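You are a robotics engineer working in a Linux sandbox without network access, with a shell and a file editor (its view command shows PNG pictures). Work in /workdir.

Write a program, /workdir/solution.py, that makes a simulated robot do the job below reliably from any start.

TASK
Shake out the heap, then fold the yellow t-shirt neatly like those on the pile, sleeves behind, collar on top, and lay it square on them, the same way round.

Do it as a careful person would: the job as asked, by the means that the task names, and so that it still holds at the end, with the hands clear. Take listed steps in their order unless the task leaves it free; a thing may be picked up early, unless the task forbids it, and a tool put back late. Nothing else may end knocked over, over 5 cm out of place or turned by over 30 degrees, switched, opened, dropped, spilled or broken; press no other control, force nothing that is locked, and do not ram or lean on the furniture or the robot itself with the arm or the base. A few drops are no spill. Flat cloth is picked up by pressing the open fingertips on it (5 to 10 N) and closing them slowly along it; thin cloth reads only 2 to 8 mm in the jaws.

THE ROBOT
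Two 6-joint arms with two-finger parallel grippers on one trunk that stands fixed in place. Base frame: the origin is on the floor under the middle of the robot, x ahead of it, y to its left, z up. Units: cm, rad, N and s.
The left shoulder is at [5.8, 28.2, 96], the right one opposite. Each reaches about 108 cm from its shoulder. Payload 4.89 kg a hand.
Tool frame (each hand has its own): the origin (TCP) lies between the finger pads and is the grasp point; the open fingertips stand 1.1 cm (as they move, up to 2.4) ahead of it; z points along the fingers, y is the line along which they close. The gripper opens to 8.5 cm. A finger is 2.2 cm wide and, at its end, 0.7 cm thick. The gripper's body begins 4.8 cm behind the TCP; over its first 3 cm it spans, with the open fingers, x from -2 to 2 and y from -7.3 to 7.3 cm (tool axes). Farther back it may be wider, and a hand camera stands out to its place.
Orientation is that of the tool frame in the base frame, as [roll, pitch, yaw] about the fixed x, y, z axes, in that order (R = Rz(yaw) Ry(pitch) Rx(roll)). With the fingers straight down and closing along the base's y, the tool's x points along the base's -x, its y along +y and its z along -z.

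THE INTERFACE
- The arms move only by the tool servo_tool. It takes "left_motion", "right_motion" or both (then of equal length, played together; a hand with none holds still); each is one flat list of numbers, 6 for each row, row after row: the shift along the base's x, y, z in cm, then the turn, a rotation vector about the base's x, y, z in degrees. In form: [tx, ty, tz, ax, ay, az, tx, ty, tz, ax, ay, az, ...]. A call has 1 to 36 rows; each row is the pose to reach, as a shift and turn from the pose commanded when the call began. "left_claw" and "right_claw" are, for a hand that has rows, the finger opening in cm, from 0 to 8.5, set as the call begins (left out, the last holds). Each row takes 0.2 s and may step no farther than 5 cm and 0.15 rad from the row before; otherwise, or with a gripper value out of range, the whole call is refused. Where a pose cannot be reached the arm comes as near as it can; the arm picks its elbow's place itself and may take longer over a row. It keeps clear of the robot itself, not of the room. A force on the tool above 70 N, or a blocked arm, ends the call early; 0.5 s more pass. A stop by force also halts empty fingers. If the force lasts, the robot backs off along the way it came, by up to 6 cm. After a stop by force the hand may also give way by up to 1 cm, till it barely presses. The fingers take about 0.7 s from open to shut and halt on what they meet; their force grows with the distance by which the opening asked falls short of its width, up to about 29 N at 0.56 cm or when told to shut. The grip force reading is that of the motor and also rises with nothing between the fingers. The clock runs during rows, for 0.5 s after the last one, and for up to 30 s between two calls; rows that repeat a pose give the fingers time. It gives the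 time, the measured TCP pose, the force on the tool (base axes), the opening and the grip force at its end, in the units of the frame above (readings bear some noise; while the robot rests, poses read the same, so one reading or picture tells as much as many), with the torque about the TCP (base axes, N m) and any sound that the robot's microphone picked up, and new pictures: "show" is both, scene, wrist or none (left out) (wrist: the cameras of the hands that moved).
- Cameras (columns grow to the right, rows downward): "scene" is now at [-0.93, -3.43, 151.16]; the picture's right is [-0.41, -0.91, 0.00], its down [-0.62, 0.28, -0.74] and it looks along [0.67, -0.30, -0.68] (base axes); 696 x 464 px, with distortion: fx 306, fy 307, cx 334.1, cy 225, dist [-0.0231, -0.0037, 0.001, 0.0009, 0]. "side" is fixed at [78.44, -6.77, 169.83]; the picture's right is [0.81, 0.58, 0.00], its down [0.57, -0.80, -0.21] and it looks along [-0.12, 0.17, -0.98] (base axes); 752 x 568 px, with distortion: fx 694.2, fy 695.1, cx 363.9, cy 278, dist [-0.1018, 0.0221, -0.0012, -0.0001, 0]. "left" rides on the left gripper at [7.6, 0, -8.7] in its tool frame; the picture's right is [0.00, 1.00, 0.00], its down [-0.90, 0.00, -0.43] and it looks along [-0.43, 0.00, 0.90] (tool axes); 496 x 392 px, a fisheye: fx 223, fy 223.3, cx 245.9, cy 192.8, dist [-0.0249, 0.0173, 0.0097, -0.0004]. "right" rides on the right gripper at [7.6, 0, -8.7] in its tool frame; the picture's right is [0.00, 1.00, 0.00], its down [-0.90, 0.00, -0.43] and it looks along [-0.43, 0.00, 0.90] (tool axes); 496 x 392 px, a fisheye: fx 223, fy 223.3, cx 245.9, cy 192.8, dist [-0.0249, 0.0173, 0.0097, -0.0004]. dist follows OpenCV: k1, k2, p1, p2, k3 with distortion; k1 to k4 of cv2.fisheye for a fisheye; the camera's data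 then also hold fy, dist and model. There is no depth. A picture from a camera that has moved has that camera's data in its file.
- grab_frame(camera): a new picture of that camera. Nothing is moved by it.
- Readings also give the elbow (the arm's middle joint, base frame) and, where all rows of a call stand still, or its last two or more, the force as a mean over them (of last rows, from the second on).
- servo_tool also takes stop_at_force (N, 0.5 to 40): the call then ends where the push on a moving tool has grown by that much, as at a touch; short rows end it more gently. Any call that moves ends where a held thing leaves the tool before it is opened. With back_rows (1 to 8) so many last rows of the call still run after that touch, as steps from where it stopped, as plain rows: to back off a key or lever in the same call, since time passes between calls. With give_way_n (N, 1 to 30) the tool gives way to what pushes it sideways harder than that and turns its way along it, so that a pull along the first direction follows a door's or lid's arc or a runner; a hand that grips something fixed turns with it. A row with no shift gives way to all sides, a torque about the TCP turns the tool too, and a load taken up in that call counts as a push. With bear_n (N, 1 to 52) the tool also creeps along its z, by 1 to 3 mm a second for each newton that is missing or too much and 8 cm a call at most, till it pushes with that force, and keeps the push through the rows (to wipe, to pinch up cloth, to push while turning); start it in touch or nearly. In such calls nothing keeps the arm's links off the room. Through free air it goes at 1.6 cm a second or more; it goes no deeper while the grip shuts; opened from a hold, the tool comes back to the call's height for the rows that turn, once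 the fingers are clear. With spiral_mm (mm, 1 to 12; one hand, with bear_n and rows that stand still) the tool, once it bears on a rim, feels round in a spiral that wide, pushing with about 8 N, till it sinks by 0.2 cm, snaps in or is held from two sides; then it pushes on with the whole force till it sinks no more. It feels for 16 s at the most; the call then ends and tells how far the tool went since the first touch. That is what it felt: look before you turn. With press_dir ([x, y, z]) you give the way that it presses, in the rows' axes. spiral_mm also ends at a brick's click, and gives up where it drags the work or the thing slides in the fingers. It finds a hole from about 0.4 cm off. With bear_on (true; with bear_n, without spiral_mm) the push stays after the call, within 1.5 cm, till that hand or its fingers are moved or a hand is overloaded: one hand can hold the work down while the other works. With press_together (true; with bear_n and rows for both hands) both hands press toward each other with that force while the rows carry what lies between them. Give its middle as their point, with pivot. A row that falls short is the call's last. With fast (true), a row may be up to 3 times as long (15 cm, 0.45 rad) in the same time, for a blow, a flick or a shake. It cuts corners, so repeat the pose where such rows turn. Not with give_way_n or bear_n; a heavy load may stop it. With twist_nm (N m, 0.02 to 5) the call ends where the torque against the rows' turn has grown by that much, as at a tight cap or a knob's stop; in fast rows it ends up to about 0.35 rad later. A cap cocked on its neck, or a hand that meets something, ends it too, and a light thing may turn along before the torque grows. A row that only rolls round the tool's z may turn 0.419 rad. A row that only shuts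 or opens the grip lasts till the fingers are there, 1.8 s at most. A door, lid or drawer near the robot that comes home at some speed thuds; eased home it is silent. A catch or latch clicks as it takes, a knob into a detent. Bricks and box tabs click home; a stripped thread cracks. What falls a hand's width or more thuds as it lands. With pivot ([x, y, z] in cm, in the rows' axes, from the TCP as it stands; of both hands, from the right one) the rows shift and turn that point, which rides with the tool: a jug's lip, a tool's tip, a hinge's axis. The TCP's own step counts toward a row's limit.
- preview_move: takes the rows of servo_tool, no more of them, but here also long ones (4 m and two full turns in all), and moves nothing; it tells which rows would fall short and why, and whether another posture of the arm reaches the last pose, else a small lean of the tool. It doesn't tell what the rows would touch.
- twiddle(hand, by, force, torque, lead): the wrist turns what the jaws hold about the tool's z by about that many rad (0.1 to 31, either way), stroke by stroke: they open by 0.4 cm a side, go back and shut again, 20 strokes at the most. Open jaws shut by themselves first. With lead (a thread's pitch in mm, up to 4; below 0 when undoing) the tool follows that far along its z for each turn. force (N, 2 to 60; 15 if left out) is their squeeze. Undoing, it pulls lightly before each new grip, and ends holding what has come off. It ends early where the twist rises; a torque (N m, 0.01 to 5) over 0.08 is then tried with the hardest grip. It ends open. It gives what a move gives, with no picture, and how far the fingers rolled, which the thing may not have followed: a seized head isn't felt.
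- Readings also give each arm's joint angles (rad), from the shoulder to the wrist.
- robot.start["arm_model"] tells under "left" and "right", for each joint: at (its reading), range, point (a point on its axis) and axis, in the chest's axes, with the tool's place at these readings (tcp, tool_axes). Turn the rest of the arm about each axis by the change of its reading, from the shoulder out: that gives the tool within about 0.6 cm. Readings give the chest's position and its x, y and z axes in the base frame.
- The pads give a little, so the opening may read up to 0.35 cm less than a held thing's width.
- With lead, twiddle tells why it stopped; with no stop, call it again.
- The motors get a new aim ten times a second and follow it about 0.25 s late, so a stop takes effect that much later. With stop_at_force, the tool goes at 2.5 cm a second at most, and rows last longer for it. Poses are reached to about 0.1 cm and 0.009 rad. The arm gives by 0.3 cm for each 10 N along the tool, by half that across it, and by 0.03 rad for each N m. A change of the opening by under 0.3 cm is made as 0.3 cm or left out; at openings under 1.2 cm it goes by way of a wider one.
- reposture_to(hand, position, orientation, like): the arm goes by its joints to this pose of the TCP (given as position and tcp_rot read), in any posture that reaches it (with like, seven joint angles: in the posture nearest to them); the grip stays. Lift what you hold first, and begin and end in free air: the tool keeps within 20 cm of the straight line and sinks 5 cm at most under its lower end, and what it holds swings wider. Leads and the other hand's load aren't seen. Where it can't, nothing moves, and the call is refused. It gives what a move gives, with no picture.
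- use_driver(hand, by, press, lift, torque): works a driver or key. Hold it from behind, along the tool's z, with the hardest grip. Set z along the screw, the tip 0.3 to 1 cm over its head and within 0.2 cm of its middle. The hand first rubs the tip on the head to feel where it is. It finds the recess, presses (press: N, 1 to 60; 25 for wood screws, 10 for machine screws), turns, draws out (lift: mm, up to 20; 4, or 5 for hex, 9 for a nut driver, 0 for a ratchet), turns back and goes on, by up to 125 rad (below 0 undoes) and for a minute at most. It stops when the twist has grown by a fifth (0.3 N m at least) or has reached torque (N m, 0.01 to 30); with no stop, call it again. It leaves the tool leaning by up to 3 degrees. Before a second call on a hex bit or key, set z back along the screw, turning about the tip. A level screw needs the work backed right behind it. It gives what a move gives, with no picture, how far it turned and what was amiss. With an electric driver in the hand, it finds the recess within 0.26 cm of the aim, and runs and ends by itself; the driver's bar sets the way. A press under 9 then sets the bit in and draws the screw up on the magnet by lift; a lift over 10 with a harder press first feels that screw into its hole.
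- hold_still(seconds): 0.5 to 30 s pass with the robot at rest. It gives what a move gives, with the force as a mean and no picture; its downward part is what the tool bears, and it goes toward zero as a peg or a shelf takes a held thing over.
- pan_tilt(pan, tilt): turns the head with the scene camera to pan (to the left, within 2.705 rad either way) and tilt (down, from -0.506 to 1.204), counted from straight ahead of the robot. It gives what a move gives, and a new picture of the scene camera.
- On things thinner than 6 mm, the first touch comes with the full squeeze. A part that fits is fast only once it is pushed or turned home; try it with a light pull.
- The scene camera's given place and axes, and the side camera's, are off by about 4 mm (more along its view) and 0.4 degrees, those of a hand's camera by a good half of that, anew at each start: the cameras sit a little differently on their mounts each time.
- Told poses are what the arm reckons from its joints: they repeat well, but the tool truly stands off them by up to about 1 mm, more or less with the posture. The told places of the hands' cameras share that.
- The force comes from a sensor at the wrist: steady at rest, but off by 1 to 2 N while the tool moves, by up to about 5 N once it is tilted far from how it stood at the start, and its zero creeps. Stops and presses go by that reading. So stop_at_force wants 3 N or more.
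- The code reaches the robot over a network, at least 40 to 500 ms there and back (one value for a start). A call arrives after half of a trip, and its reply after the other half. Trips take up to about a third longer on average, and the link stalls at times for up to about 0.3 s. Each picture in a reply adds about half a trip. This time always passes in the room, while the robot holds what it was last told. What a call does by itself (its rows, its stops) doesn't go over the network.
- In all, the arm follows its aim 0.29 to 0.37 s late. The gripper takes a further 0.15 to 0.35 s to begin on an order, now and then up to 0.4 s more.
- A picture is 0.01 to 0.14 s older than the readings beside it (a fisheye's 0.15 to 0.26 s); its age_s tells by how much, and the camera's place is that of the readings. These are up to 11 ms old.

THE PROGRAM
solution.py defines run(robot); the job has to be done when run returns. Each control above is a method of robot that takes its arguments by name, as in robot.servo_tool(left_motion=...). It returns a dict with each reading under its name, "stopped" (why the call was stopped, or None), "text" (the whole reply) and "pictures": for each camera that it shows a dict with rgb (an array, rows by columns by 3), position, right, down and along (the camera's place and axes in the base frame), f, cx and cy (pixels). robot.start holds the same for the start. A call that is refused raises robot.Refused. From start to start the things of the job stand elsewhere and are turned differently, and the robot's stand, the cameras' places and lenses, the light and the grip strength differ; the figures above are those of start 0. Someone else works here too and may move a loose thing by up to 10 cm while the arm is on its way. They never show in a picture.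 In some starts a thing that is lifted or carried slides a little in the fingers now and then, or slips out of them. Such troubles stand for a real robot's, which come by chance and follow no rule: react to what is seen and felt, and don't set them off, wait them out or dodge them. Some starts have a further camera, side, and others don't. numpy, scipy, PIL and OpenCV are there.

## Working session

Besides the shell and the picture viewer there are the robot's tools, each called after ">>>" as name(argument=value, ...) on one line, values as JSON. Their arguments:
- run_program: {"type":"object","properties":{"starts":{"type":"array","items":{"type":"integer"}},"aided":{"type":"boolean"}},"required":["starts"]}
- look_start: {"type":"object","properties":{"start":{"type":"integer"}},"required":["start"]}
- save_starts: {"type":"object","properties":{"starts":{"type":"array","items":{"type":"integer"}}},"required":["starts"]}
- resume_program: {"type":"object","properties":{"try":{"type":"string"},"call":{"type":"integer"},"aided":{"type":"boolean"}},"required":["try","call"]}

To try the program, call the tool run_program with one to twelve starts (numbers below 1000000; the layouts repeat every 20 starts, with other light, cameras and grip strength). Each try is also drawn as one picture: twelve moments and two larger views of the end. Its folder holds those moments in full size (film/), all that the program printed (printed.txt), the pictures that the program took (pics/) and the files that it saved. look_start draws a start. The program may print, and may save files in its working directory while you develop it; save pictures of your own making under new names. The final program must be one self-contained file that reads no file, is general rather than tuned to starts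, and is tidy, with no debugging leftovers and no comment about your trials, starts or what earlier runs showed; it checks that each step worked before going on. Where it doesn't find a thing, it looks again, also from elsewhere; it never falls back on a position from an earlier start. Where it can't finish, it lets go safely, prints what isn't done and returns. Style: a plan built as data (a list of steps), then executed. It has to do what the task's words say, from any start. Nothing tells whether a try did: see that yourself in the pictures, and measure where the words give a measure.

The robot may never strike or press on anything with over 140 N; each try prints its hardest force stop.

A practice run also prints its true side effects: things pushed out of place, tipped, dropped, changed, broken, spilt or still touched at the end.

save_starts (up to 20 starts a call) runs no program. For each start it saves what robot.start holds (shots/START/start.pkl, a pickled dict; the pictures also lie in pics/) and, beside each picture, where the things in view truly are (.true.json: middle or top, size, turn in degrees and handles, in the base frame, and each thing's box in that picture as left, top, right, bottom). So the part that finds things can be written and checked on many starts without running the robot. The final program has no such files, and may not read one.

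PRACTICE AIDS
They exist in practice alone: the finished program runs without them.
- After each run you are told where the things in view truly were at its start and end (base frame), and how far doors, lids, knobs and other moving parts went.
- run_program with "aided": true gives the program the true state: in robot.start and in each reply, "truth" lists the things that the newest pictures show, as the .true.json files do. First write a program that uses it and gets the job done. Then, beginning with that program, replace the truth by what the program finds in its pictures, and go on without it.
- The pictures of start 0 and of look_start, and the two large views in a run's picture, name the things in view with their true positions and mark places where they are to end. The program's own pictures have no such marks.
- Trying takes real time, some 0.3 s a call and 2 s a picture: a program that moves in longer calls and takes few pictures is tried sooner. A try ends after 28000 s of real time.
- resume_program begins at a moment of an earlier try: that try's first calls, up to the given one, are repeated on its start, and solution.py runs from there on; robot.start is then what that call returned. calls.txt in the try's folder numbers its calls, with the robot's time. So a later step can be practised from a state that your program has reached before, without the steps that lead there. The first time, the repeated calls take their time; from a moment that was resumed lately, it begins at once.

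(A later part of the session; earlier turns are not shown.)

```bash
cd /workdir; cat src/c_cam.py src/d_fit.py src/e_see.py
```

```text
# ---------------------------------------------------------------- the cameras

def lens(offsets):
    """Where a fisheye shows offsets (right, down, along), in radians from its middle."""
    radius = length(offsets[..., :2])
    return unit(offsets[..., :2]) * np.arctan2(radius, offsets[..., 2])[..., None]


def in_view(angles, opening=8.5):
    """How far directions are from the rim of a hand camera's picture and from the gripper in it."""
    side, down = abs(angles[..., 0]), angles[..., 1]
    inner = 0.038 * opening - 0.04
    finger = np.maximum.reduce([0.04 + 0.008 * opening - down, inner - side,
                                np.minimum(side - inner - 0.15 - 1.2 * down, 0.3 - down)])
    return np.minimum.reduce([1.06 - length(angles), down + 0.85, 0.53 - down, finger])


def project(picture, points):
    """Pixel places of points in a hand camera's picture, and whether it shows them."""
    angles = lens((points - picture["position"]) @ np.array([picture[axis] for axis in ("right", "down", "along")]).T)
    square = (angles ** 2).sum(-1, keepdims=True)
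    bent = angles * np.polyval([*picture["dist"][::-1], 1.0], square)
    pixels = bent * [picture["f"], picture["fy"]] + [picture["cx"], picture["cy"]]
    framed = ((pixels >= 1) & (pixels <= np.subtract(picture["rgb"].shape[1::-1], 2))).all(-1)
    return pixels, framed & (in_view(angles, picture["opening"]) > 0)


class Grid:
    """A square of a level plane, as seen from above: x runs up the rows and y to the left."""

    def __init__(self, centre, half, scale):
        self.scale, self.size = scale, int(2 * half * scale)
        self.corner = np.asarray(centre[:2], float) + half
        steps = np.arange(self.size) / scale
        self.points = self.corner - np.stack(np.meshgrid(steps, steps, indexing="ij"), -1)

    def cells(self, points):
        return (self.corner - points) * self.scale

    def at(self, image, points):
        cells = np.moveaxis(self.cells(np.asarray(points, float)), -1, 0)
        return ndimage.map_coordinates(image, cells.reshape(2, -1), order=1, mode="nearest").reshape(cells.shape[1:])

    def view(self, picture, height):
        """The picture laid on the plane at a height, and the cells that it shows."""
        pixels, seen = project(picture, at_height(self.points, height))
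        pixels = pixels.astype(np.float32)
        return cv2.remap(picture["rgb"], pixels[..., 0], pixels[..., 1], cv2.INTER_CUBIC).astype(np.float32), seen

    def fill(self, points):
        """The cells within the convex hull of points."""
        mask = np.zeros((self.size, self.size), np.uint8)
        hull = cv2.convexHull(np.round(self.cells(points)[:, ::-1] * 16).astype(np.int32))
        return cv2.fillConvexPoly(mask, hull, 1, shift=4) > 0

    def outline(self, mask):
        contours = cv2.findContours(mask.astype(np.uint8), cv2.RETR_EXTERNAL, cv2.CHAIN_APPROX_NONE)[0]
        return self.corner - max(contours, key=len)[:, 0, ::-1] / self.scale

    def depth(self, mask):
        """Distance from the mask's edge: above zero inside it, below zero outside."""
        inner, outer = (cv2.distanceTransform(m.astype(np.uint8), cv2.DIST_L2, 5) for m in (mask, ~mask))
        return np.where(mask, inner - 0.5, 0.5 - outer) / self.scale

    def area(self, mask):
        return mask.sum() / self.scale ** 2

    def opened(self, mask, radius):
        """The mask without the parts that are too narrow for a disc."""
        core = self.depth(mask) > radius
        return mask & (self.depth(core) >= -radius) if core.any() else core

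    def pieces(self, mask, least):
        """The mask's connected parts of at least an area, the largest first."""
        labels, count = ndimage.label(mask)
        sizes = np.bincount(labels.ravel(), minlength=count + 1)[1:] / self.scale ** 2
        return [labels == k + 1 for k in np.argsort(-sizes) if sizes[k] >= least]


def tints(image):
    """For each cell, the logarithms of red and blue against green, and that of green."""
    red, green, blue = np.moveaxis(np.log(cv2.GaussianBlur(image, (0, 0), 0.7).clip(0) + 4), -1, 0)
    return np.dstack([red - green, blue - green, green])


class Sight:
    """A picture laid on a level plane, and what is yellow or blue in it."""

    def __init__(self, grid, picture, height):
        self.grid, self.picture, self.height = grid, picture, height
        self.image, self.seen = grid.view(picture, height)
        self.tint = tints(self.image)
        self.red, self.blue, self.light = np.moveaxis(self.tint - picture["ground"], -1, 0)
        glare = np.clip((self.image[..., 1] - 170) / 60, 0, 1)
        self.yellow = self.seen & (self.blue < 0.12 * glare - 0.32) & (self.red < 0.33) & (self.light > -1.7)
        self.azure = self.seen & (self.blue - self.red > 0.55) & (self.light > -1.2)

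    def shadow_of(self, polygon, top):
        """The cells that a block on the plane covers in this view."""
        eye = self.picture["position"]
        cast = eye[:2] + (polygon - eye[:2]) * (eye[2] - self.height) / (eye[2] - top)
        return self.grid.fill(np.vstack([polygon, cast]))


def ground_tint(picture):
    """The tint of the table: the commonest one of the warm, fairly light parts of a picture."""
    tint = tints(picture["rgb"].astype(np.float32))[::3, ::3].reshape(-1, 3)
    warmth = tint[:, 0] - tint[:, 1]
    wood = (warmth > 0.12) & (tint[:, 1] > -0.45) & (tint[:, 2] > np.percentile(tint[:, 2], 55))
    return np.median(tint[wood] if wood.sum() > 200 else tint, 0)


def rectangle(points, yaw):
    """The smallest rectangle round points: its frame, turned as near as can be to a heading, and size."""
    angle = cv2.minAreaRect(points.astype(np.float32))[2]
    frame = Frame([0, 0], yaw + wrap(angle - yaw, 90))
    low, high = frame.into(points).min(0), frame.into(points).max(0)
    return Frame(frame.out((low + high) / 2), frame.yaw), high - low


# ---------------------------------------------------------------- the shape of a t-shirt

# Half the outline of a t-shirt that lies flat: across from its middle, and up from its hem.
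PATTERN = np.array([(0, 0), (17.6, 0), (17.6, 28.8), (21, 27.6), (26.3, 36.3), (14.6, 43.6), (6.5, 46.8),
                    (5.8, 47.8), (3, 46.3), (0, 45.9)])
HALF_WIDTH, SHIRT_LENGTH = PATTERN[1, 0], PATTERN[:, 1].max()
SIDES = (1, -1)


def mirrored(points):
    return np.vstack([points, np.asarray(points)[::-1] * [-1, 1]])


def refine(misses, guesses, scales):
    fits = [optimize.least_squares(lambda step: misses(guess + step * scales), np.ones(len(scales)), loss="cauchy",
                                   f_scale=0.6, diff_step=0.05, max_nfev=20) for guess in np.subtract(guesses, scales)]
    best = int(np.argmin([fit.cost for fit in fits]))
    return guesses[best] + (fits[best].x - 1) * scales, fits[best].fun


def find_print(sight, within):
    """The middle of the print within a mask, and the heading from its dark part to its red one."""
    grid = sight.grid
    ink = ndimage.binary_opening(within & sight.seen & ~sight.yellow, iterations=2)
    red, dark = ink & (sight.red > 0.33), ink & (sight.red < 0.1) & (sight.blue > -0.15) & (sight.light < -0.45)
    reds, darks = grid.pieces(red, 4), grid.pieces(dark, 12)
    if not reds and not darks:
        return None, None
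    middles = [grid.points[pieces[0]].mean(0) for pieces in (reds, darks) if pieces]
    whole = len(middles) == 2 and 4 < length(middles[0] - middles[1]) < 10
    return np.mean(middles, 0), bearing(middles[0] - middles[1]) if whole else None


class Shirt:
    """How the shirt lies on the table, as far as a picture tells."""

    def __init__(self, sight, mask):
        self.sight, self.grid, self.mask = sight, sight.grid, mask
        self.depth, self.area = self.grid.depth(mask), self.grid.area(mask)
        self.outline = spaced(self.grid.outline(mask), 0.5)
        self.centre = self.grid.points[mask].mean(0)
        self.print, self.print_yaw = find_print(sight, mask)
        self.skirt, self.skirt_miss = self.fit_skirt() if self.area > 850 else (None, np.inf)
        self.front, self.size = self.fit_front() if self.print_yaw is not None else (None, 0.0)

    def within(self, points):
        return self.grid.at(self.depth, points)

    def inset(self, point, distance):
        """A place a little inside a point of the outline, and the heading into the cloth there."""
        near = self.mask & (length(self.grid.points - point) < 4.5)
        inward = unit(self.grid.points[near].mean(0) - point)
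        return point + distance * inward, bearing(inward)

    def tips(self):
        """The middles and areas of the narrow ends that stick out of a heap."""
        narrow = ndimage.binary_opening(self.mask & ~self.grid.opened(self.mask, 2.6), iterations=2)
        return [(self.grid.points[piece].mean(0), self.grid.area(piece)) for piece in self.grid.pieces(narrow, 0.4)]

    def corners(self):
        """The two points of the outline that are farthest apart, and the one farthest from their line."""
        gaps = length(self.outline[:, None] - self.outline)
        first, second = self.outline[list(np.unravel_index(gaps.argmax(), gaps.shape))]
        return first, second, self.outline[abs((self.outline - first) @ across(second - first)).argmax()]

    def extent(self, frame, places, axis):
        """Where the cloth begins and ends along one axis of a frame, at places on the other."""
        steps = np.arange(-32.0, 56.0, 0.2)
        points = np.stack(np.broadcast_arrays(steps, np.reshape(places, (-1, 1)))[::1 - 2 * axis], -1)
        cloth = self.within(frame.out(points)) > 0
        return steps[cloth.argmax(1)] * cloth.any(1), steps[::-1][cloth[:, ::-1].argmax(1)] * cloth.any(1)

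    def fit_skirt(self):
        """The frame in which the hem and the sides next to it lie open, if they do, and how far they are off it."""
        edges = mirrored(spaced([(0.5, 0), (HALF_WIDTH, 0), (HALF_WIDTH, 20)], 1.5, False))
        bare = mirrored(spaced([(0.5, -3), (HALF_WIDTH + 3, -3), (HALF_WIDTH + 3, 18)], 3.0, False))
        inner = lattice(np.arange(-13, 14, 6.5), np.arange(4, 23, 6.0))
        shifts = lattice(np.arange(-6, 7, 2.0), np.arange(-28, -11, 2.0))[:, None]
        trials = []
        for yaw in np.arange(0, 360, 6.0):
            frame = Frame(self.centre, yaw)
            on, off, under = (self.within(frame.out(part + shifts)) for part in (edges, bare, inner))
            cost = abs(on).clip(0, 3).mean(1) + (off + 1).clip(0, 3).mean(1) + (1 - under).clip(0, 3).mean(1)
            if self.print is not None:
                cost += 0.15 * abs(frame.into(self.print)[0] - shifts[:, 0, 0])
            if self.print_yaw is not None:
                cost += abs(wrap(yaw - self.print_yaw)) > 50
            trials.append((cost.min(), *frame.out(shifts[cost.argmin(), 0]), yaw))
        pose, misses = refine(lambda pose: self.within(Frame(pose[:2], pose[2]).out(edges)),
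                              np.array([min(trials)[1:]]), np.array([1, 1, 3]))
        miss = abs(misses).clip(0, 4).mean()
        return Frame(pose[:2], pose[2]) if miss < (1.4 if self.area > 1420 else 1.12) else None, miss

    def fit_front(self):
        """If the shirt lies face up at full length: its frame, from print, collar and hem, and that length."""
        hem = spaced([(-7.5, 0), (7.5, 0)], 1.0, False)
        collar = mirrored(spaced([(8.0, 46.2), *PATTERN[6:]], 0.7, False)) - [0, SHIRT_LENGTH]

        def misses(pose):
            frame, (size, hem_skew, collar_skew) = Frame(pose[:2], pose[2]), pose[3:]
            edges = np.vstack([hem + hem[:, ::-1] * hem_skew, collar + collar[:, :1] * [0, collar_skew] + [0, size]])
            priors = [2 * frame.into(self.print)[0], 5 * hem_skew, 8 * collar_skew]
            return np.append(self.within(frame.out(edges)), priors)

        guesses = []
        for turn in (-8, 0, 8):
            frame = Frame(self.print, self.print_yaw + turn)
            low, high = (np.median(ends) for ends in self.extent(frame, [-2, 0, 2], 1))
            guesses.append([*frame.out([0, low]), frame.yaw, high - low + 1.8, 0, 0])
        pose, miss = refine(misses, np.array(guesses), np.array([1, 1, 2, 1, 0.05, 0.05]))
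        flat = abs(pose[3] - SHIRT_LENGTH - 0.4) < 3.2 and abs(miss).mean() < 0.5 and abs(pose[4:]).max() < 0.22
        return (Frame(pose[:2], pose[2]), pose[3]) if flat else (None, 0.0)

    def edge(self, side):
        """A side's edge as a line (its distance from the middle at hem and collar), and its greatest bulge."""
        levels = np.linspace(2.5, self.size - 5.5, 40)
        distances = side * self.extent(self.front, levels, 0)[int(side > 0)]
        line = np.polyfit(levels, distances, 1)
        return np.polyval(line, [0, self.size]), abs(distances - np.polyval(line, levels)).max()

# ---------------------------------------------------------------- looking

USUAL_TABLE = 75.0
LOOKOUTS = ((52, 25), (48, -12), (48, 65), (72, 20))


def find_board(sights):
    """The points of the blue board that lies under something yellow."""
    grid = sights[0].grid
    azure, yellow = (np.any([getattr(sight, colour) for sight in sights], 0) for colour in ("azure", "yellow"))
    rims = [azure & (grid.depth(piece) > -5) for piece in grid.pieces(yellow, 80)]
    rim = max(rims, key=np.sum, default=azure & False)
    pieces = grid.pieces(rim, 3)
    return grid.points[np.any(pieces, 0)] if pieces and grid.area(rim) > 15 else None


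def find_level(pictures, grid, heights, chosen):
    """The height at which two pictures agree best on the cells that `chosen` picks from each."""
    def likeness(height):
        sights = [Sight(grid, picture, height) for picture in pictures]
        cells = ndimage.binary_erosion(chosen(sights[0]) & chosen(sights[1]), iterations=3)
        a, b = ((sight.tint - cv2.GaussianBlur(sight.tint, (0, 0), 2.0))[cells] * [1, 1, 0.5] for sight in sights)
        return (a * b).sum() / np.sqrt((a * a).sum() * (b * b).sum() + 1e-9)

    rough = max(heights, key=likeness)
    return max(rough + np.arange(-0.8, 0.9, 0.2), key=likeness)


def find_edge(sights, start, way, stretch):
    """How far from a point the table goes on in a direction, judged along a stretch across it."""
    steps = np.arange(0.0, 100.0, 0.5)
    lines = start + steps[:, None, None] * way + np.arange(*stretch, 1.0)[:, None] * across(way)
    strength, known = np.zeros(len(steps)), np.zeros(len(steps), bool)
    for sight in sights:
        grid = sight.grid
        plain = grid.at(grid.depth(sight.seen & ~sight.yellow & ~sight.azure), lines) > 2
        change = np.dstack([grid.at(layer, lines + way) - grid.at(layer, lines - way)
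                            for layer in (sight.red, sight.blue, 0.3 * sight.light)])
        for k in np.flatnonzero(plain.sum(1) >= 12):
            strength[k], known[k] = max(strength[k], length(np.median(change[k, plain[k]], 0))), True
    found = np.flatnonzero(strength > 0.055)
    if len(found):
        return steps[found[0] + strength[found[0]:found[0] + 5].argmax()]
    return steps[known].max() if known.any() else 0.0


def survey(pictures, centre):
    """The room, from two pictures of one camera on either side of the pile and one of the other."""
    def bare(sight):
        return sight.seen & (sight.grid.depth(sight.yellow | sight.azure) < -1.5)

    def cloth(sight):
        return sight.seen & (sight.grid.depth(sight.yellow) > -2.5) & (length(sight.grid.points - centre) < 17)

    height = find_level(pictures[:2], Grid(centre, 48, 1.5), USUAL_TABLE + np.arange(-12, 12.5, 1.0), bare)
    points = find_board([Sight(Grid(centre, 36, 4), picture, height + 0.7) for picture in pictures[:2]])
    if points is None:
        raise Setback("the pile is not to be seen")
    board, size = rectangle(points, 0.0)
    centre = board.origin
    top = find_level(pictures[:2], Grid(centre, 20, 3), height + np.arange(1.0, 16.0, 0.8), cloth)
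    grid = Grid(centre + [20, 25], 95, 2)
    sights = [Sight(grid, picture, height) for picture in pictures]
    rim = size.max() / 2
    front, back, right, left = (
        centre[axis] + sign * (rim + find_edge(sights, centre + sign * rim * way, sign * way, stretch))
        for axis, sign, way, stretch in ((0, -1, heading(0), (-45, 25)), (0, 1, heading(0), (-25, 45)),
                                         (1, -1, heading(90), (-12, 50)), (1, 1, heading(90), (-50, 12))))
    room = Room(height, front, back, right, left, board, size, top + 1.2, np.zeros((0, 2)))
    odd = np.any([sight.seen & ((sight.blue - sight.red > 0.35) | (sight.light < -1.0))
                  & (grid.depth(sight.yellow) < -6) for sight in sights[:2]], 0)
    odd &= (room.inside(grid.points) > 3) & (room.off_pile(grid.points) > 4)
    for piece in grid.pieces(ndimage.binary_closing(odd, iterations=4), 12):
        room.clutter = np.vstack([room.clutter, spaced(grid.outline(piece), 4.0)])
    return room, sights


@dataclass
class Top:
    """The top of the pile in the board's frame: its bounds, the share of them that it fills, and its print."""
    low: np.ndarray
    high: np.ndarray
    fill: float
    mark: np.ndarray


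class Eyes:
    """Takes the hands' cameras to where they see something."""

    def __init__(self, body):
        self.body = body
        self.mounts = {}
        for hand in HANDS:
            picture, back = body.state["pictures"][hand], body.turn(hand).inv()
            self.mounts[hand] = (back.apply(picture["position"] - np.array(body.state[hand + "_position"])),
                                 back.apply([picture[axis] for axis in ("right", "down", "along")]))

    def picture(self, hand):
        """The picture of a hand's camera that came with the last reply."""
        picture = self.body.state["pictures"][hand]
        return dict(picture, opening=self.body.width(hand), ground=ground_tint(picture))

    def from_above(self, places):
        """Pictures from hands that hang high over places on the table."""
        goals = {hand: self.body.arms[hand].least_lean([*place, USUAL_TABLE + 46, 0, 0, 0])
                 for hand, place in places.items()}
        self.body.transit(goals, claw=8.5, rest=1, show="wrist")
        return [self.picture(hand) for hand in places]

    def find_room(self):
        picture = self.picture("left")
        for lookout in (*LOOKOUTS, None):
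            points = find_board([Sight(Grid(picture["position"], 70, 2), picture, USUAL_TABLE)])
            if points is not None:
                break
            if lookout is None:
                raise Setback("the pile is not to be seen")
            picture, = self.from_above({"left": lookout})
        centre = (points.min(0) + points.max(0)) / 2
        pictures = self.from_above({"left": centre + [-2, -20]})
        pictures += self.from_above({"left": centre + [12, 26], "right": centre + [10, -24]})
        self.body.room, sights = survey(pictures, centre)
        return sights

    def look(self, points, height, distance):
        """A picture of points at a height, from as nearly overhead and as near a distance as can be."""
        body = self.body
        centre = (points.min(0) + points.max(0)) / 2
        best = None
        for hand, arm in body.arms.items():
            azimuth = arm.azimuth(centre)
            out, aside, rise, yaw = lattice(np.arange(-20, 13, 4.0), [-8, 0, 8], [0, 5, 10, 15], np.arange(-90, 91, 45)).T
            places = Frame(centre, azimuth).out(np.column_stack([aside, out]))
            poses = arm.least_lean(np.column_stack([places, height + distance + rise, azimuth + yaw, 0 * places]))
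            axes = np.stack(tool_axes(poses), 1)
            eyes = poses[:, :3] + self.mounts[hand][0] @ axes
            offsets = (at_height(points, height) - eyes[:, None]) @ np.swapaxes(self.mounts[hand][1] @ axes, 1, 2)
            gaps = np.minimum.reduce([arm.wrist(poses)[3], body.room.clearance(*arm.balls(poses)), body.apart(
                *(poses if other == hand else body.parked(other) for other in HANDS)) - 1])
            cost = 500 * np.maximum(0.03 - in_view(lens(offsets)).min(1), 0) + length(eyes[:, :2] - centre)
            cost += 0.5 * rise + 0.06 * abs(yaw) + 1e3 * (gaps < 0)
            if best is None or cost.min() < best[0]:
                best = cost.min(), hand, poses[cost.argmin()]
        body.transit({best[1]: best[2]}, claw=8.5, rest=1, show="wrist")
        return self.picture(best[1])

    def cloth_in(self, sight):
        """The largest piece of yellow cloth that lies beside the pile, with its print."""
        room, grid = self.body.room, sight.grid
        pile = sight.shadow_of(room.board.out(box(room.board_size)), room.pile_top)
        pieces = grid.pieces(sight.yellow & ~pile & (room.inside(grid.points) > -12), 70)
        if not pieces:
            return None
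        return ndimage.binary_fill_holes(ndimage.binary_closing(pieces[0], iterations=2))

    def pile_moved(self, picture):
        """Whether a picture shows the board outside its known place; if so it is found anew."""
        room = self.body.room
        grid = Grid(room.board.origin, 32, 4)
        off = room.off_pile(grid.points)
        if grid.area(Sight(grid, picture, room.height + 1.1).azure & (off > 1.5) & (off < 10)) < 15:
            return False
        picture = self.look(room.board.out(box(room.board_size + 16)), room.height, 42)
        points = find_board([Sight(grid, picture, room.height + 1.1)])
        if points is not None:
            board, size = rectangle(points, room.board.yaw)
            if abs(size - room.board_size).max() < 3.0:
                room.board = board
        return True

    def find_shirt(self, outline):
        """Looks where the shirt should be, and elsewhere till the whole of it is in view.

        Gives None if there is no cloth beside the pile."""
        room, shirt = self.body.room, None
        places = [[(room.front + room.back) / 2, y] for y in np.linspace(room.right + 20, min(room.left - 20, 95), 3)]
        for attempt in range(7):
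            picture = self.look(outline, room.height, 26 + 4 * min(attempt, 3))
            self.pile_moved(picture)
            grid = Grid((outline.min(0) + outline.max(0)) / 2, 48, 4)
            sight = Sight(grid, picture, room.height + 0.9)
            mask = self.cloth_in(sight)
            if mask is not None:
                shirt = Shirt(sight, mask)
                if grid.depth(np.pad(sight.seen[1:-1, 1:-1], 1))[mask].min() > 0.7:
                    break
                outline = spaced(grid.outline(grid.depth(mask) > -5), 6.0)
            elif places:
                outline = places.pop(0) + box([60, 60])
            else:
                break
        return shirt

    def view_pile(self, rise):
        """Measures the pile from overhead, at a height over its top."""
        room = self.body.room
        for _ in range(3):
            picture = self.look(room.board.out(box(room.board_size + 6)), room.pile_top + rise, 26)
            if not self.pile_moved(picture):
                break
        grid = Grid(room.board.origin, 30, 5)
        sight = Sight(grid, picture, room.pile_top + rise)
        pieces = [piece for piece in grid.pieces(grid.opened(sight.yellow, 0.4), 100)
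                  if room.off_pile(grid.points[piece].mean(0)) < 0]
        if not pieces:
            raise Setback("the pile is not to be seen")
        hull = grid.fill(grid.points[pieces[0]])
        mark, _ = find_print(sight, hull)
        low, high = np.percentile(room.board.into(grid.points[hull]), [0.3, 99.7], 0)
        return Top(low, high, grid.area(hull) / np.prod(high - low), None if mark is None else room.board.into(mark))

    def still_there(self, shirt, hand, point):
        """Whether a hand that hangs over a point sees the cloth there as it lay."""
        grid = Grid(point, 7, 3)
        sight = Sight(grid, self.picture(hand), self.body.room.height + 0.9)
        cells = sight.seen & (shirt.within(grid.points) > 1.0) & (length(grid.points - point) < 7)
        return grid.area(cells) < 6 or sight.yellow[cells].mean() > 0.55
```

```bash
cd /workdir; for f in devx.py devrun.py devres.py tmp/dry.py tmp/fk.py tmp/rows.py tmp/wid.py; do echo "#### $f"; cat $f; done
```

```text
#### devx.py
import time,os,json,pickle,sys,traceback
src=''.join(open('/workdir/src/'+f).read() for f in sorted(os.listdir('/workdir/src')) if f.endswith('.py'))
if os.path.basename(os.getcwd())[:1].isdigit(): open('core.py','w').write(src)
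exec(compile(src,'core.py','exec'))
LAY=json.load(open('/workdir/layouts.json'))
def log(*a):
    with open('log.txt','a') as f: print(*a,file=f)
def start_no(): return int(''.join(c for c in os.getcwd().split('start')[-1].split('_')[0] if c.isdigit()))
def yl(r):
    _,y,z=Rotation.from_euler('xyz',r).as_matrix().T; t=np.degrees(np.arccos(np.clip(-z[2],-1,1)))*unit(z[:2]); y=Rotation.from_rotvec([*across(t),0],degrees=True).apply(y)
    return int(wrap(bearing(y)-90)),int(t[0]),int(t[1])
class Spy:
    def __init__(s,robot):
        s._r=robot; s.start=robot.start if 'arm_model' in robot.start else {**robot.start,'arm_model':pickle.load(open(f'/workdir/shots/{start_no()%20}/start.pkl','rb'))['arm_model']}; s.Refused=robot.Refused; s.n=0; s.t0=time.time(); s.truth=robot.start.get('truth'); s.q=robot.start; s.c=time.process_time()
    def shirt(s):
        x=[t for t in s.truth or [] if t['name']=='yellow t-shirt']; return x[0] if x else None
    def __getattr__(s,name):
        def f(**kw):
            cpu=time.process_time()-s.c; r=getattr(s._r,name)(**kw); s.n+=1
            if 'left_position' in r: s.q=r
            if r.get('truth'): s.truth=r['truth']
            q=s.q; T=s.shirt()
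            o={k:(round(v,1) if isinstance(v,float) else v) for k,v in kw.items() if 'motion' not in k and k not in('press_dir','right_claw')}
            log(f"#{s.n} {name[:5]} {max([len(v)//6 for k,v in kw.items() if 'motion' in k]+[0])} {o} c{cpu:.1f} w{time.time()-s.t0:.0f} t{q['t']} {(r['stopped'] or '')[:70]}",*[f"|{h[0]} {np.round(q[h+'_position'],1).tolist()} {yl(q[h+'_tcp_rot'])} F{q[h+'_ft_force']} w{q[h+'_width']}" for h in HANDS if h+'_motion' in kw],
                *[l for l in r['text'].split('\n') if ':' not in l[:22] and not l.startswith(('left joints','right joints')) or 'short' in l][:2])
            if T and r.get('truth') and 'show' in kw: log('      own',T['own_corners'],'neck',T['neck'],'open',T['lies_open'],'top',T['top_z'])
            s.c=time.process_time()
            return r
        return f
def true_room(k):
    l=LAY[str(k%20)]; return Room(74.0,l['xb']-80,l['xb'],l['ye'],l['ye']+110,Frame([l['px'],l['py']],l['yaw']),np.array([24.,29]),79.0,np.zeros((0,2)))
#### devrun.py
CAP=300
def variant(k):
    g=globals(); v=(k//20)
    g['F_GRIP']=[(1.1,0,3.5),(0.2,0,5),(0.8,90,4)][v%3]; g['HEM_COST']=[-4.0,3.0][(v//3)%2]
    log('variant',g['F_GRIP'],g['HEM_COST'])
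class Stop(Exception): pass
def run(robot):
    spy=Spy(robot); k=start_no(); variant(k); cnt=[0]
    def save(kind,sight,extra=None,draw=None):
        cnt[0]+=1; n='%02d_%s'%(cnt[0],kind); im=sight.image.clip(0,255).astype(np.uint8)[...,::-1].copy(); im[~sight.seen]//=2
        pickle.dump(dict(picture=sight.picture,truth=spy.truth,corner=sight.grid.corner,size=sight.grid.size,scale=sight.grid.scale,height=sight.height,room=vars(job.room)|{'board':vars(job.room.board)},call=spy.n),open(n+'.pkl','wb'))
        cv2.putText(im,'%d %s #%d'%(k,n,spy.n),(3,14),0,.45,(255,255,255),1)
        return n,im
    def px(g,P): return tuple(int(v) for v in g.cells(np.asarray(P,float))[::-1])
    _choose=Job.choose
    def choose(self,shirt):
        n,im=save('look',shirt.sight); g=shirt.grid
        log(f'LOOK {n} area {shirt.area:.0f} print {shirt.print} yaw {shirt.print_yaw} size {shirt.size:.1f} flat {shirt.flat}',*([[np.round(x,1).tolist() for x in shirt.edge(s)] for s in SIDES] if shirt.front else []))
        if shirt.front: cv2.line(im,px(g,shirt.front.out([0,0])),px(g,shirt.front.out([0,shirt.size])),(0,160,0),1,cv2.LINE_AA)
        cv2.imwrite(n+'.png',im)
        if spy.q['t']>CAP: raise Stop()
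        r=_choose(self,shirt); number,move,way=r
        log('STEP','ABCDEF'[number],'pts',move.points.round(1).tolist(),'marks',np.round(move.marks,1).tolist(),'pinch',{h:p.round().tolist() for h,p in way.pinches.items()},'centre',way.centre.round(),'angle',round(way.angle),'side',way.side,'span',round(way.span,1))
        for p in move.points: cv2.circle(im,px(g,p),3,(255,0,0),1,cv2.LINE_AA)
        cv2.putText(im,'ABCDEF'[number],(3,34),0,.7,(255,255,255),2); cv2.imwrite(n+'.png',im)
        return r
    Job.choose=choose
    _vp=Eyes.view_pile
    def vp(self):
        r=_vp(self); room=self.body.room; pic=self.picture([h for h in HANDS if length(self.body.pose(h)[:2]-room.board.origin)==min(length(self.body.pose(x)[:2]-room.board.origin) for x in HANDS)][0])
        s=Sight(Grid(room.board.origin,24,8),pic,room.pile_top-.8); n,im=save('pile',s)
        cv2.polylines(im,[np.array([px(s.grid,p) for p in r[0].out(box(r[1]))])],True,(0,0,255),1,cv2.LINE_AA); cv2.imwrite(n+'.png',im)
        log('PILE',r[0].origin.round(1),round(r[0].yaw,1),r[1].round(1),r[2],'top',room.pile_top); return r
    Eyes.view_pile=vp
    _rec=Job.recover
    def rec(self):
        log('RECOVER',sys.exc_info()[1]); return _rec(self)
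    Job.recover=rec
    job=Job(spy)
    try:
        r=job.work(); log('RESULT',r); print('RESULT',r)
    except Stop: log('CAPPED'); print('CAPPED')
    except Exception as e:
        log(traceback.format_exc()); print('ERR',repr(e))
    log('END t',spy.q['t'],[t for t in spy.truth or [] if 'shirt' in t['name']])
#### devres.py
def restore(robot,pk):
    spy=Spy(robot); d=pickle.load(open(pk,'rb')); job=Job(spy); r=dict(d['room']); r['board']=Frame(r['board']['origin'],r['board']['yaw']); r['pile_top']=r['height']+4.9
    job.room=job.body.room=Room(**r); job.hands=Hands(job.body,job.eyes); job.hands.touches=[job.room.height]
    half=d['size']/d['scale']/2; sight=Sight(Grid(d['corner']-half,half,d['scale']),d['picture'],d['height'])
    return spy,job,Shirt(sight,job.eyes.cloth_in(sight))
N=[0]
def snap(spy,cam='scene'):
    r=spy._r.grab_frame(camera=cam); N[0]+=1; cv2.imwrite('s%02d.png'%N[0],r['pictures'][cam]['rgb'][...,::-1])
def top(job,centre,height,name,half=24,dist=24):
    pic=job.eyes.look(np.asarray(centre)+box([half*1.4,half*1.4]),height,dist); s=Sight(Grid(centre,half,8),pic,height)
    im=s.image.clip(0,255).astype(np.uint8)[...,::-1].copy(); cv2.imwrite(name+'.png',im); pickle.dump(pic,open(name+'.pkl','wb'))
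    pcs=s.grid.pieces(s.yellow,100); m=min(pcs,key=lambda p:length(s.grid.points[p].mean(0)-centre)); f,sz=rectangle(s.grid.points[m],0)
    log('TOP',name,f.origin.round(1),round(f.yaw,1),sz.round(1),'fill',round(s.grid.area(ndimage.binary_fill_holes(m))/sz.prod(),2))
def get_strip(shirt):
    left, right = (shirt.edge(side)[0] for side in (-1, 1))
    hem, collar = shirt.front.out(np.column_stack([(right - left) / 2, [0, shirt.size]]))
    return Frame(hem + (shirt.size / 2 - 0.9) * unit(collar - hem), bearing(collar - hem))
def edge_poses(job,shirt,strip,level,insets,turns):
    low, high = (np.median(ends) for ends in shirt.extent(strip, level+np.array([-1, 0, 1]), 0))
    P=strip.out([(low+insets[0],level),(high-insets[1],level)]); o=np.argsort(-P[:,0])
    return job.hands.pinches({'left':P[o[0]],'right':P[o[1]]},{'left':wrap(strip.yaw+turns[0]+90,180),'right':wrap(strip.yaw+turns[1]+90,180)})[0]
def variant_no():
    import fcntl
    with open('/workdir/tmp/counter','r+') as f:
        fcntl.flock(f,fcntl.LOCK_EX); v=int(f.read() or 0); f.seek(0); f.write(str(v+1)); f.truncate()
    log('VARIANT',v,time.strftime('%T')); return v
def strip_way(job,shirt,inset,level=0.0,back=-11.4):
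    room=job.room; strip=get_strip(shirt); rise=room.pile_top-room.height
    low, high = (np.median(ends) for ends in shirt.extent(strip, level+np.array([-1, 0, 1]), 0))
    spots = np.array([(low + inset, level), (high - inset, level)])
    course = [(b, h + rise) for b, h in ((27, 26), (24, 21.6), (14, 13), (5, 5), (0, 1.9))]
    m=Move(strip.out(spots), [strip.yaw] * 2, spots - spots.mean(0), box([20, 24]) + [0, 11], course,26 + rise, target=Frame(room.board.out([0,back]), room.board.yaw), opening=5.0, pace=2.3)
    r=job.hands.plan([m]); log('way',{h:p.round(1).tolist() for h,p in r[1].pinches.items()},r[1].centre,r[1].angle,r[1].span)
    return r
#### tmp/dry.py
import os,glob,sys
os.chdir('/workdir/tmp'); exec(open('/workdir/devx.py').read())
sys.path.insert(0,'/workdir'); from fake import Fake
class FS:
    def __init__(s,place,poly,prt):
        s.grid=g=Grid(place.out(np.mean(poly,0)),48,4)
        def fill(P):
            m=np.zeros((g.size,g.size),np.uint8); cv2.fillPoly(m,[(g.cells(place.out(P))[:,::-1]*8).astype(np.int32)],1,shift=3); return m>0
        s.mask=fill(poly); s.seen=np.ones_like(s.mask); el=lambda v,a,b: fill(np.array([0,v])+heading(np.arange(0,360,20))*[a,b])&prt
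        r,d=el(29.3,2.8,1.5),el(22,5.3,2); s.yellow=s.mask&~r&~d; s.red=r*0.6; s.blue=s.yellow*-0.8; s.light=d*-0.9
def half(f): return np.array([(0,0),(f[0],0),(f[1],45.7),*PATTERN[6:]])
def draw(im,P,c,closed=True): cv2.polylines(im,[((np.array([125,100])-P)[:,::-1]*2.2*8).astype(np.int32)],closed,c,1,cv2.LINE_AA,3)
ims=[]
_tr=Body.transit
def tr(self,goals,**o):
    try: return _tr(self,goals,**o)
    except Setback as e:
        pickle.dump((k,self.poses(),goals),open('tf_%d_%d.pkl'%(k,it),'wb')); print('TF',{h:p.round().tolist() for h,p in self.poses().items()},{h:p.round().tolist() for h,p in goals.items()}); raise
Body.transit=tr
for k in eval(sys.argv[1]):
    f=Fake(k); job=Job(f); b=job.body; room=b.room=job.room=true_room(k); room.left=room.right+145; H=job.hands=Hands(b,job.eyes)
    job.eyes.still_there=lambda *a:True; job.eyes.view_pile=lambda r:Top(np.array([-10,-11.5]),np.array([10.5,10.5]),.9,None); room.height=73.6; room.pile_top=78.6
    T=[t for t in f.start['truth'] if t['name']=='yellow t-shirt'][0]; c=np.array(T['centre'][:2]); tip=np.array(T['own_corners'][2][:2])
    poly=heading(np.arange(-80,261,20))*9; poly=np.vstack([poly,[(-1.4,-11.5),(1.4,-11.5)]]); fs=FS(Frame(c,bearing(c-tip)),poly,False)
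    im=np.full((250,340,3),255,np.uint8); draw(im,room.board.out(box(room.board_size)),(0,0,0)); draw(im,np.array([(room.front,room.right),(room.back,room.right),(room.back,room.left),(room.front,room.left)]),(0,0,0))
    out=[]
    for it in range(7):
        sh=Shirt(fs,fs.mask); t=time.process_time()
        try: job.eyes.look(spaced(sh.outline,6.0),74,26)
        except Setback as e: out.append('LOOKFAIL '+str({h:p.round() for h,p in b.poses().items()}))
        try: n,move,way=job.choose(sh)
        except Setback as e: out.append('FAIL '+str(e)); break
        t=time.process_time()-t; job.tried[n]+=1; job.shaken=True
        keys=[way.pinches,*H.lifting(move,way),*H.laying(move,way)]
        pin=' '.join('%d/%d'%(abs(wrap(p[3]+90-move.closings[0 if len(way.pinches)==1 else int(np.argmin(length(move.points-p[:2])))],180)),length(p[4:])) for p in way.pinches.values())
        out.append(f"{'ABCDEF'[n]}{'h' if n==2 and abs(move.marks[0,1]-move.marks[1,1])<5 else ''} {H.line(way.pinches)[1]:.0f}>{way.angle:.0f}{'+' if way.side>0 else '-'} [{pin}] L{max(length(p[4:]) for q in keys for p in q.values()):.0f}/{max(length(p[4:]) for p in keys[-1].values()):.0f} m{b.course_margin(keys):.1f} {t:.1f}s")
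        try: H.make(sh,move,way)
        except Setback as e: out.append('SETBACK '+str(e))
        H.touches=[73.6]; room.height=73.6; room.pile_top=78.6
        if n==5: break
        s=np.sign(move.marks[0,0]); Fh=FOLD
        poly=[np.array([(0,-2),(8,18),(9,43),(1,41),(-7,22)]),mirrored([(17.6,0),(17.6,28),(27,33),(25,35)]),mirrored(PATTERN),np.vstack([half(Fh)*[s,1],PATTERN[::-1]*[-s,1]]),mirrored(half(Fh))][n]
        fs=FS(way.place,poly,n>=2); draw(im,way.place.out(poly),[(200,200,200),(255,150,0),(0,170,0),(0,0,255),(255,0,255)][n])
    print(k,int(f.s['t']),' | '.join(out),flush=True); cv2.putText(im,str(k),(3,14),0,.5,(0,0,255),1); ims.append(im)
while len(ims)%5: ims.append(ims[0]*0)
cv2.imwrite('dry%s.png'%sys.argv[1][6:8].strip(',)'),np.vstack([np.hstack(ims[i:i+5]) for i in range(0,len(ims),5)]))
#### tmp/fk.py
import os,sys
os.chdir('/workdir/tmp'); open('log.txt','w'); exec(open('/workdir/solution.py').read())
sys.path.insert(0,'/workdir'); from fake import Fake
snap=lambda *a:None; top=lambda *a,**k:None
run(Fake(int(sys.argv[1]))); print(open('log.txt').read())
#### tmp/rows.py
# python3 tmp/rows.py out.png run_prefix start... : one row of look pictures per start
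import sys,glob,cv2,numpy as np
out,pre=sys.argv[1:3]; W=int(sys.argv[3]); rows=[]
for k in sys.argv[4:]:
    fs=sorted(glob.glob(f'/workdir/runs/{pre}_start{k}/[0-9][0-9]_*.png')); ims=[]
    for f in fs:
        im=cv2.imread(f)
        if 'look' in f:
            t=im[:40,:150].copy(); im=im[52:-52,52:-52].copy(); im[:18,:150]=t[:18]; im[18:40,:24]=t[18:40,:24]
        ims.append(cv2.resize(im,(W,W),interpolation=cv2.INTER_AREA))
    rows.append(ims)
n=max(map(len,rows)); n=min(n,1800//W)
R=[]
for r in rows:
    for i in range(0,len(r),n): q=r[i:i+n]; R.append(np.hstack(q+[np.zeros((W,W,3),np.uint8)]*(n-len(q))))
cv2.imwrite(out,np.vstack(R))
#### tmp/wid.py
import glob,re,sys
rows=[]
for f in sorted(glob.glob('/workdir/runs/%s_*/log.txt'%sys.argv[1])):
    k=f.split('start')[1].split('/')[0]; L=open(f).read().split('\n'); look=''
    for i,l in enumerate(L):
        if l.startswith('LOOK'): look=l.split()[1][:2]
        if l.startswith('STEP'): st=l[5]; pts=re.search(r'pts (\[\[.*?\]\])',l).group(1); marks=re.search(r'marks (\[\[.*?\]\])',l).group(1); pin=eval(re.search(r'pinch (\{.*?\})',l).group(1))
        if "'left_claw': 0.0" in l or ("bear_n" in l and ' 6 {' in l and '|l' not in l):
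            seq=[x for x in L[i:i+7] if x.startswith('#')][:4]; P=eval(pts); M=eval(marks)
            out=[]
            for h,p in pin.items():
                j=min(range(len(P)),key=lambda j:(P[j][0]-p[0])**2+(P[j][1]-p[1])**2)
                out.append((M[j][1],M[j],[float(w) for x in seq for w in re.findall(r'\|%s .*? w([\d.]+)'%h[0],x)],round((p[4]**2+p[5]**2)**.5)))
            t=[float(re.search(r' t([\d.]+)',x).group(1)) for x in (L[i-1],l)]
            rows.append((st,k,look,round(t[1]-t[0],1),[o[1:] for o in sorted(out)]))
for r in sorted(rows):
    if r[0] in sys.argv[2]: print(*r)
```

```bash
cd /workdir; nproc; (python3 tmp/dry.py 'range(0,10)' > tmp/d0.txt 2>&1 &  python3 tmp/dry.py 'range(10,20)' > tmp/d1.txt 2>&1; wait); cat tmp/d0.txt tmp/d1.txt; python3 -c "
import cv2,numpy as np
cv2.imwrite('/workdir/tmp/dry.png',np.vstack([cv2.imread('/workdir/tmp/dry0.png'),cv2.imread('/workdir/tmp/dry10.png')]))"
```

```text
2
0 197 A 15>10+ [0/0] L30/0 m2.6 0.6s | B 90>75+ [0/0 0/0] L24/0 m0.9 0.4s | Ch 75>90- [0/0 0/0] L66/0 m1.3 0.6s | D 0>82- [90/45 0/0] L48/0 m0.4 0.8s | E 85>85+ [0/0 0/0] L0/0 m2.6 0.2s | F 174>91- [0/25 0/0] L25/18 m0.2 0.7s
1 195 A 17>20+ [0/0] L24/0 m1.4 0.5s | B 100>75+ [0/0 0/0] L24/0 m1.0 0.4s | Ch 75>98- [0/0 0/0] L72/0 m0.8 0.6s | D 8>82- [75/40 0/0] L60/24 m0.5 0.9s | E 85>85+ [0/0 0/0] L18/0 m0.5 0.2s | F 170>93- [0/10 52/40] L48/6 m0.3 0.6s
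2 184 A 0>0+ [0/0] L6/0 m1.1 0.6s | B 79>82+ [0/0 0/0] L24/0 m1.0 0.5s | Ch 82>52- [0/0 0/0] L36/6 m0.5 0.5s | D 143>98- [0/0 30/25] L36/0 m0.9 0.6s | E 95>95+ [0/0 0/0] L0/0 m2.6 0.3s | F 6>88- [0/0 0/25] L25/18 m0.1 0.8s
3 189 A 7>10+ [0/0] L24/0 m1.7 0.6s | B 90>75+ [0/0 0/0] L24/0 m0.9 0.4s | Ch 75>98- [0/0 0/0] L66/0 m1.2 0.5s | D 9>82+ [0/0 0/10] L18/12 m0.4 1.5s | E 80>80- [0/0 0/0] L12/0 m1.9 0.3s | F 169>103- [0/30 45/20] L36/6 m0.3 0.6s
4 189 A 33>20+ [0/0] L30/0 m1.3 0.6s | B 100>98+ [0/0 0/0] L18/0 m1.1 0.5s | Ch 97>68- [0/0 0/0] L30/0 m0.9 0.9s | D 159>98- [0/0 0/5] L30/0 m1.0 0.7s | E 95>95+ [0/0 0/0] L0/0 m2.6 0.3s | F 6>88- [0/0 0/25] L25/18 m0.2 0.6s
5 187 A 12>10+ [0/0] L12/0 m1.0 0.5s | B 90>75+ [0/0 0/0] L24/6 m0.7 0.4s | Ch 75>82- [0/0 0/0] L60/6 m0.5 1.6s | D -6>82+ [0/5 0/5] L48/12 m-0.6 2.4s | E 80>80- [0/0 0/0] L0/0 m1.2 0.2s | F 170>82- [0/29 37/9] L42/12 m0.3 0.6s
6 194 A 13>10+ [0/0] L30/0 m1.7 0.6s | B 90>82+ [0/0 0/0] L24/0 m1.3 0.3s | Ch 82>90- [0/0 0/0] L66/0 m0.8 0.7s | D -0>82- [0/0 60/35] L54/0 m0.3 1.0s | E 85>85+ [0/0 0/0] L0/0 m2.6 0.1s | F 171>85- [0/15 52/30] L42/6 m0.2 0.6s
7 188 A 6>10+ [0/0] L24/0 m1.5 0.5s | B 90>90+ [0/0 0/0] L6/0 m0.9 0.4s | Ch 90>52- [0/0 0/0] L30/12 m0.5 0.8s | D 144>105- [0/0 0/0] L48/0 m0.9 0.5s | E 103>103+ [0/0 0/0] L0/0 m1.2 0.3s | F 14>92- [0/0 0/25] L25/18 m0.2 0.7s
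8 181 A 11>10+ [0/0] L18/0 m1.0 0.5s | B 90>75+ [0/0 0/0] L24/6 m0.5 0.4s | Ch 75>8- [0/5 0/0] L66/36 m0.4 0.6s | D 99>90- [0/0 0/0] L36/0 m0.9 0.6s | E 88>88+ [0/0 0/0] L0/0 m2.6 0.2s | F -1>83- [15/5 0/25] L25/18 m0.2 0.9s
9 190 A -10>10+ [0/0] L18/0 m1.0 0.6s | B 90>90+ [0/0 0/0] L24/12 m0.5 0.5s | Ch 90>82- [0/0 0/25] L78/12 m-0.2 2.3s | D -5>15+ [0/0 37/25] L42/30 m0.1 0.8s | E 12>12- [0/0 0/0] L24/0 m1.2 0.2s | F 104>99- [0/0 0/15] L18/18 m0.1 0.5s
10 185 A 3>0+ [0/0] L24/0 m1.1 0.6s | B 79>98+ [0/0 0/0] L36/36 m0.4 0.4s | Ch 97>0- [0/0 0/10] L78/30 m-0.4 0.9s | D 91>90- [0/0 0/0] L42/0 m0.9 0.8s | E 88>88+ [0/0 0/0] L0/0 m1.6 0.2s | F -1>90- [15/5 0/25] L25/18 m-0.1 0.9s
11 190 A 22>20+ [0/0] L30/0 m1.7 0.6s | B 100>98+ [0/0 0/0] L24/0 m1.9 0.5s | Ch 97>52- [0/0 0/0] L30/18 m1.1 0.8s | D 144>105- [0/0 0/5] L48/0 m0.9 0.6s | E 103>103+ [0/0 0/5] L5/0 m1.0 0.3s | F 14>91- [0/0 0/25] L25/18 m0.2 0.6s
12 190 A 0>0+ [0/0] L36/0 m0.9 0.7s | B 79>82+ [0/0 0/0] L6/0 m0.9 0.4s | Ch 82>45- [0/0 0/0] L30/6 m0.8 0.8s | D 136>105- [0/0 0/0] L42/0 m1.2 0.6s | E 103>103+ [0/0 0/0] L0/0 m2.6 0.1s | F 14>92- [0/0 0/35] L35/24 m0.1 0.6s
13 181 A -7>-10+ [0/0] L18/0 m1.0 0.5s | B 69>90+ [0/0 0/0] L48/48 m0.6 0.4s | Ch 90>98- [0/0 0/0] L66/0 m1.2 0.5s | D 9>30+ [0/0 0/0] L24/0 m0.4 0.7s | E 27>27- [0/0 0/0] L0/0 m2.6 0.1s | F 118>76- [0/0 7/35] L60/54 m0.5 0.5s
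14 226 A 29>10+ [0/0] L12/0 m1.1 0.6s | B 90>82+ [0/0 0/0] L24/12 m0.7 0.4s | B 82>90+ [0/0 0/10] L42/30 m0.8 2.4s | Ch 90>98- [0/0 7/25] L72/24 m-0.5 2.6s | B 98>90+ [0/0 0/15] L42/30 m0.0 4.3s | Ch 90>98- [0/0 7/25] L72/24 m-0.5 2.5s | B 98>90+ [0/0 0/15] L42/30 m0.0 3.9s
15 185 A 3>10+ [0/0] L12/0 m0.8 0.5s | B 90>75+ [0/0 0/0] L24/6 m0.5 0.4s | Ch 75>0- [0/0 7/25] L66/12 m0.2 0.8s | D 89>82+ [0/0 0/0] L18/12 m0.1 0.7s | E 85>85- [0/0 0/0] L0/0 m2.1 0.3s | F -6>80- [15/0 0/30] L30/18 m0.0 0.9s
16 188 A 34>10+ [0/0] L18/0 m1.6 0.5s | B 90>98+ [0/0 0/0] L30/30 m0.5 0.5s | Ch 97>8- [0/0 0/15] L78/36 m0.3 0.7s | D 99>90- [0/0 0/0] L42/0 m1.0 0.7s | E 88>88+ [0/0 0/0] L0/0 m2.1 0.1s | F -1>92- [15/5 0/25] L25/18 m0.1 0.7s
17 185 A -10>0+ [0/0] L12/0 m1.6 0.6s | B 79>90+ [0/0 0/0] L18/0 m0.9 0.3s | Ch 90>52- [0/0 0/5] L36/6 m-0.4 1.7s | D 143>98- [0/0 22/25] L36/0 m0.9 0.5s | E 95>95+ [0/0 0/0] L0/0 m2.6 0.3s | F 6>89- [0/0 0/25] L25/18 m0.1 0.8s
18 182 A -0>10+ [0/0] L24/0 m1.3 0.5s | B 90>90+ [0/0 0/0] L24/24 m0.9 0.3s | Ch 90>0- [0/0 0/0] L72/54 m-0.2 0.8s | D 91>90- [0/0 0/0] L48/0 m1.0 0.7s | E 88>88+ [0/0 0/0] L0/0 m0.8 0.1s | F -1>87- [15/5 0/25] L30/18 m0.2 0.9s
19 190 A 26>30+ [0/0] L18/0 m1.4 0.6s | B 109>90+ [0/0 0/0] L12/0 m0.8 0.4s | Ch 90>68- [0/0 0/10] L36/6 m-0.3 2.1s | D 159>90- [0/0 14/30] L36/0 m1.0 0.5s | E 88>88+ [0/0 0/0] L0/0 m2.6 0.3s | F -1>75- [0/10 0/25] L25/24 m0.1 0.9s
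```

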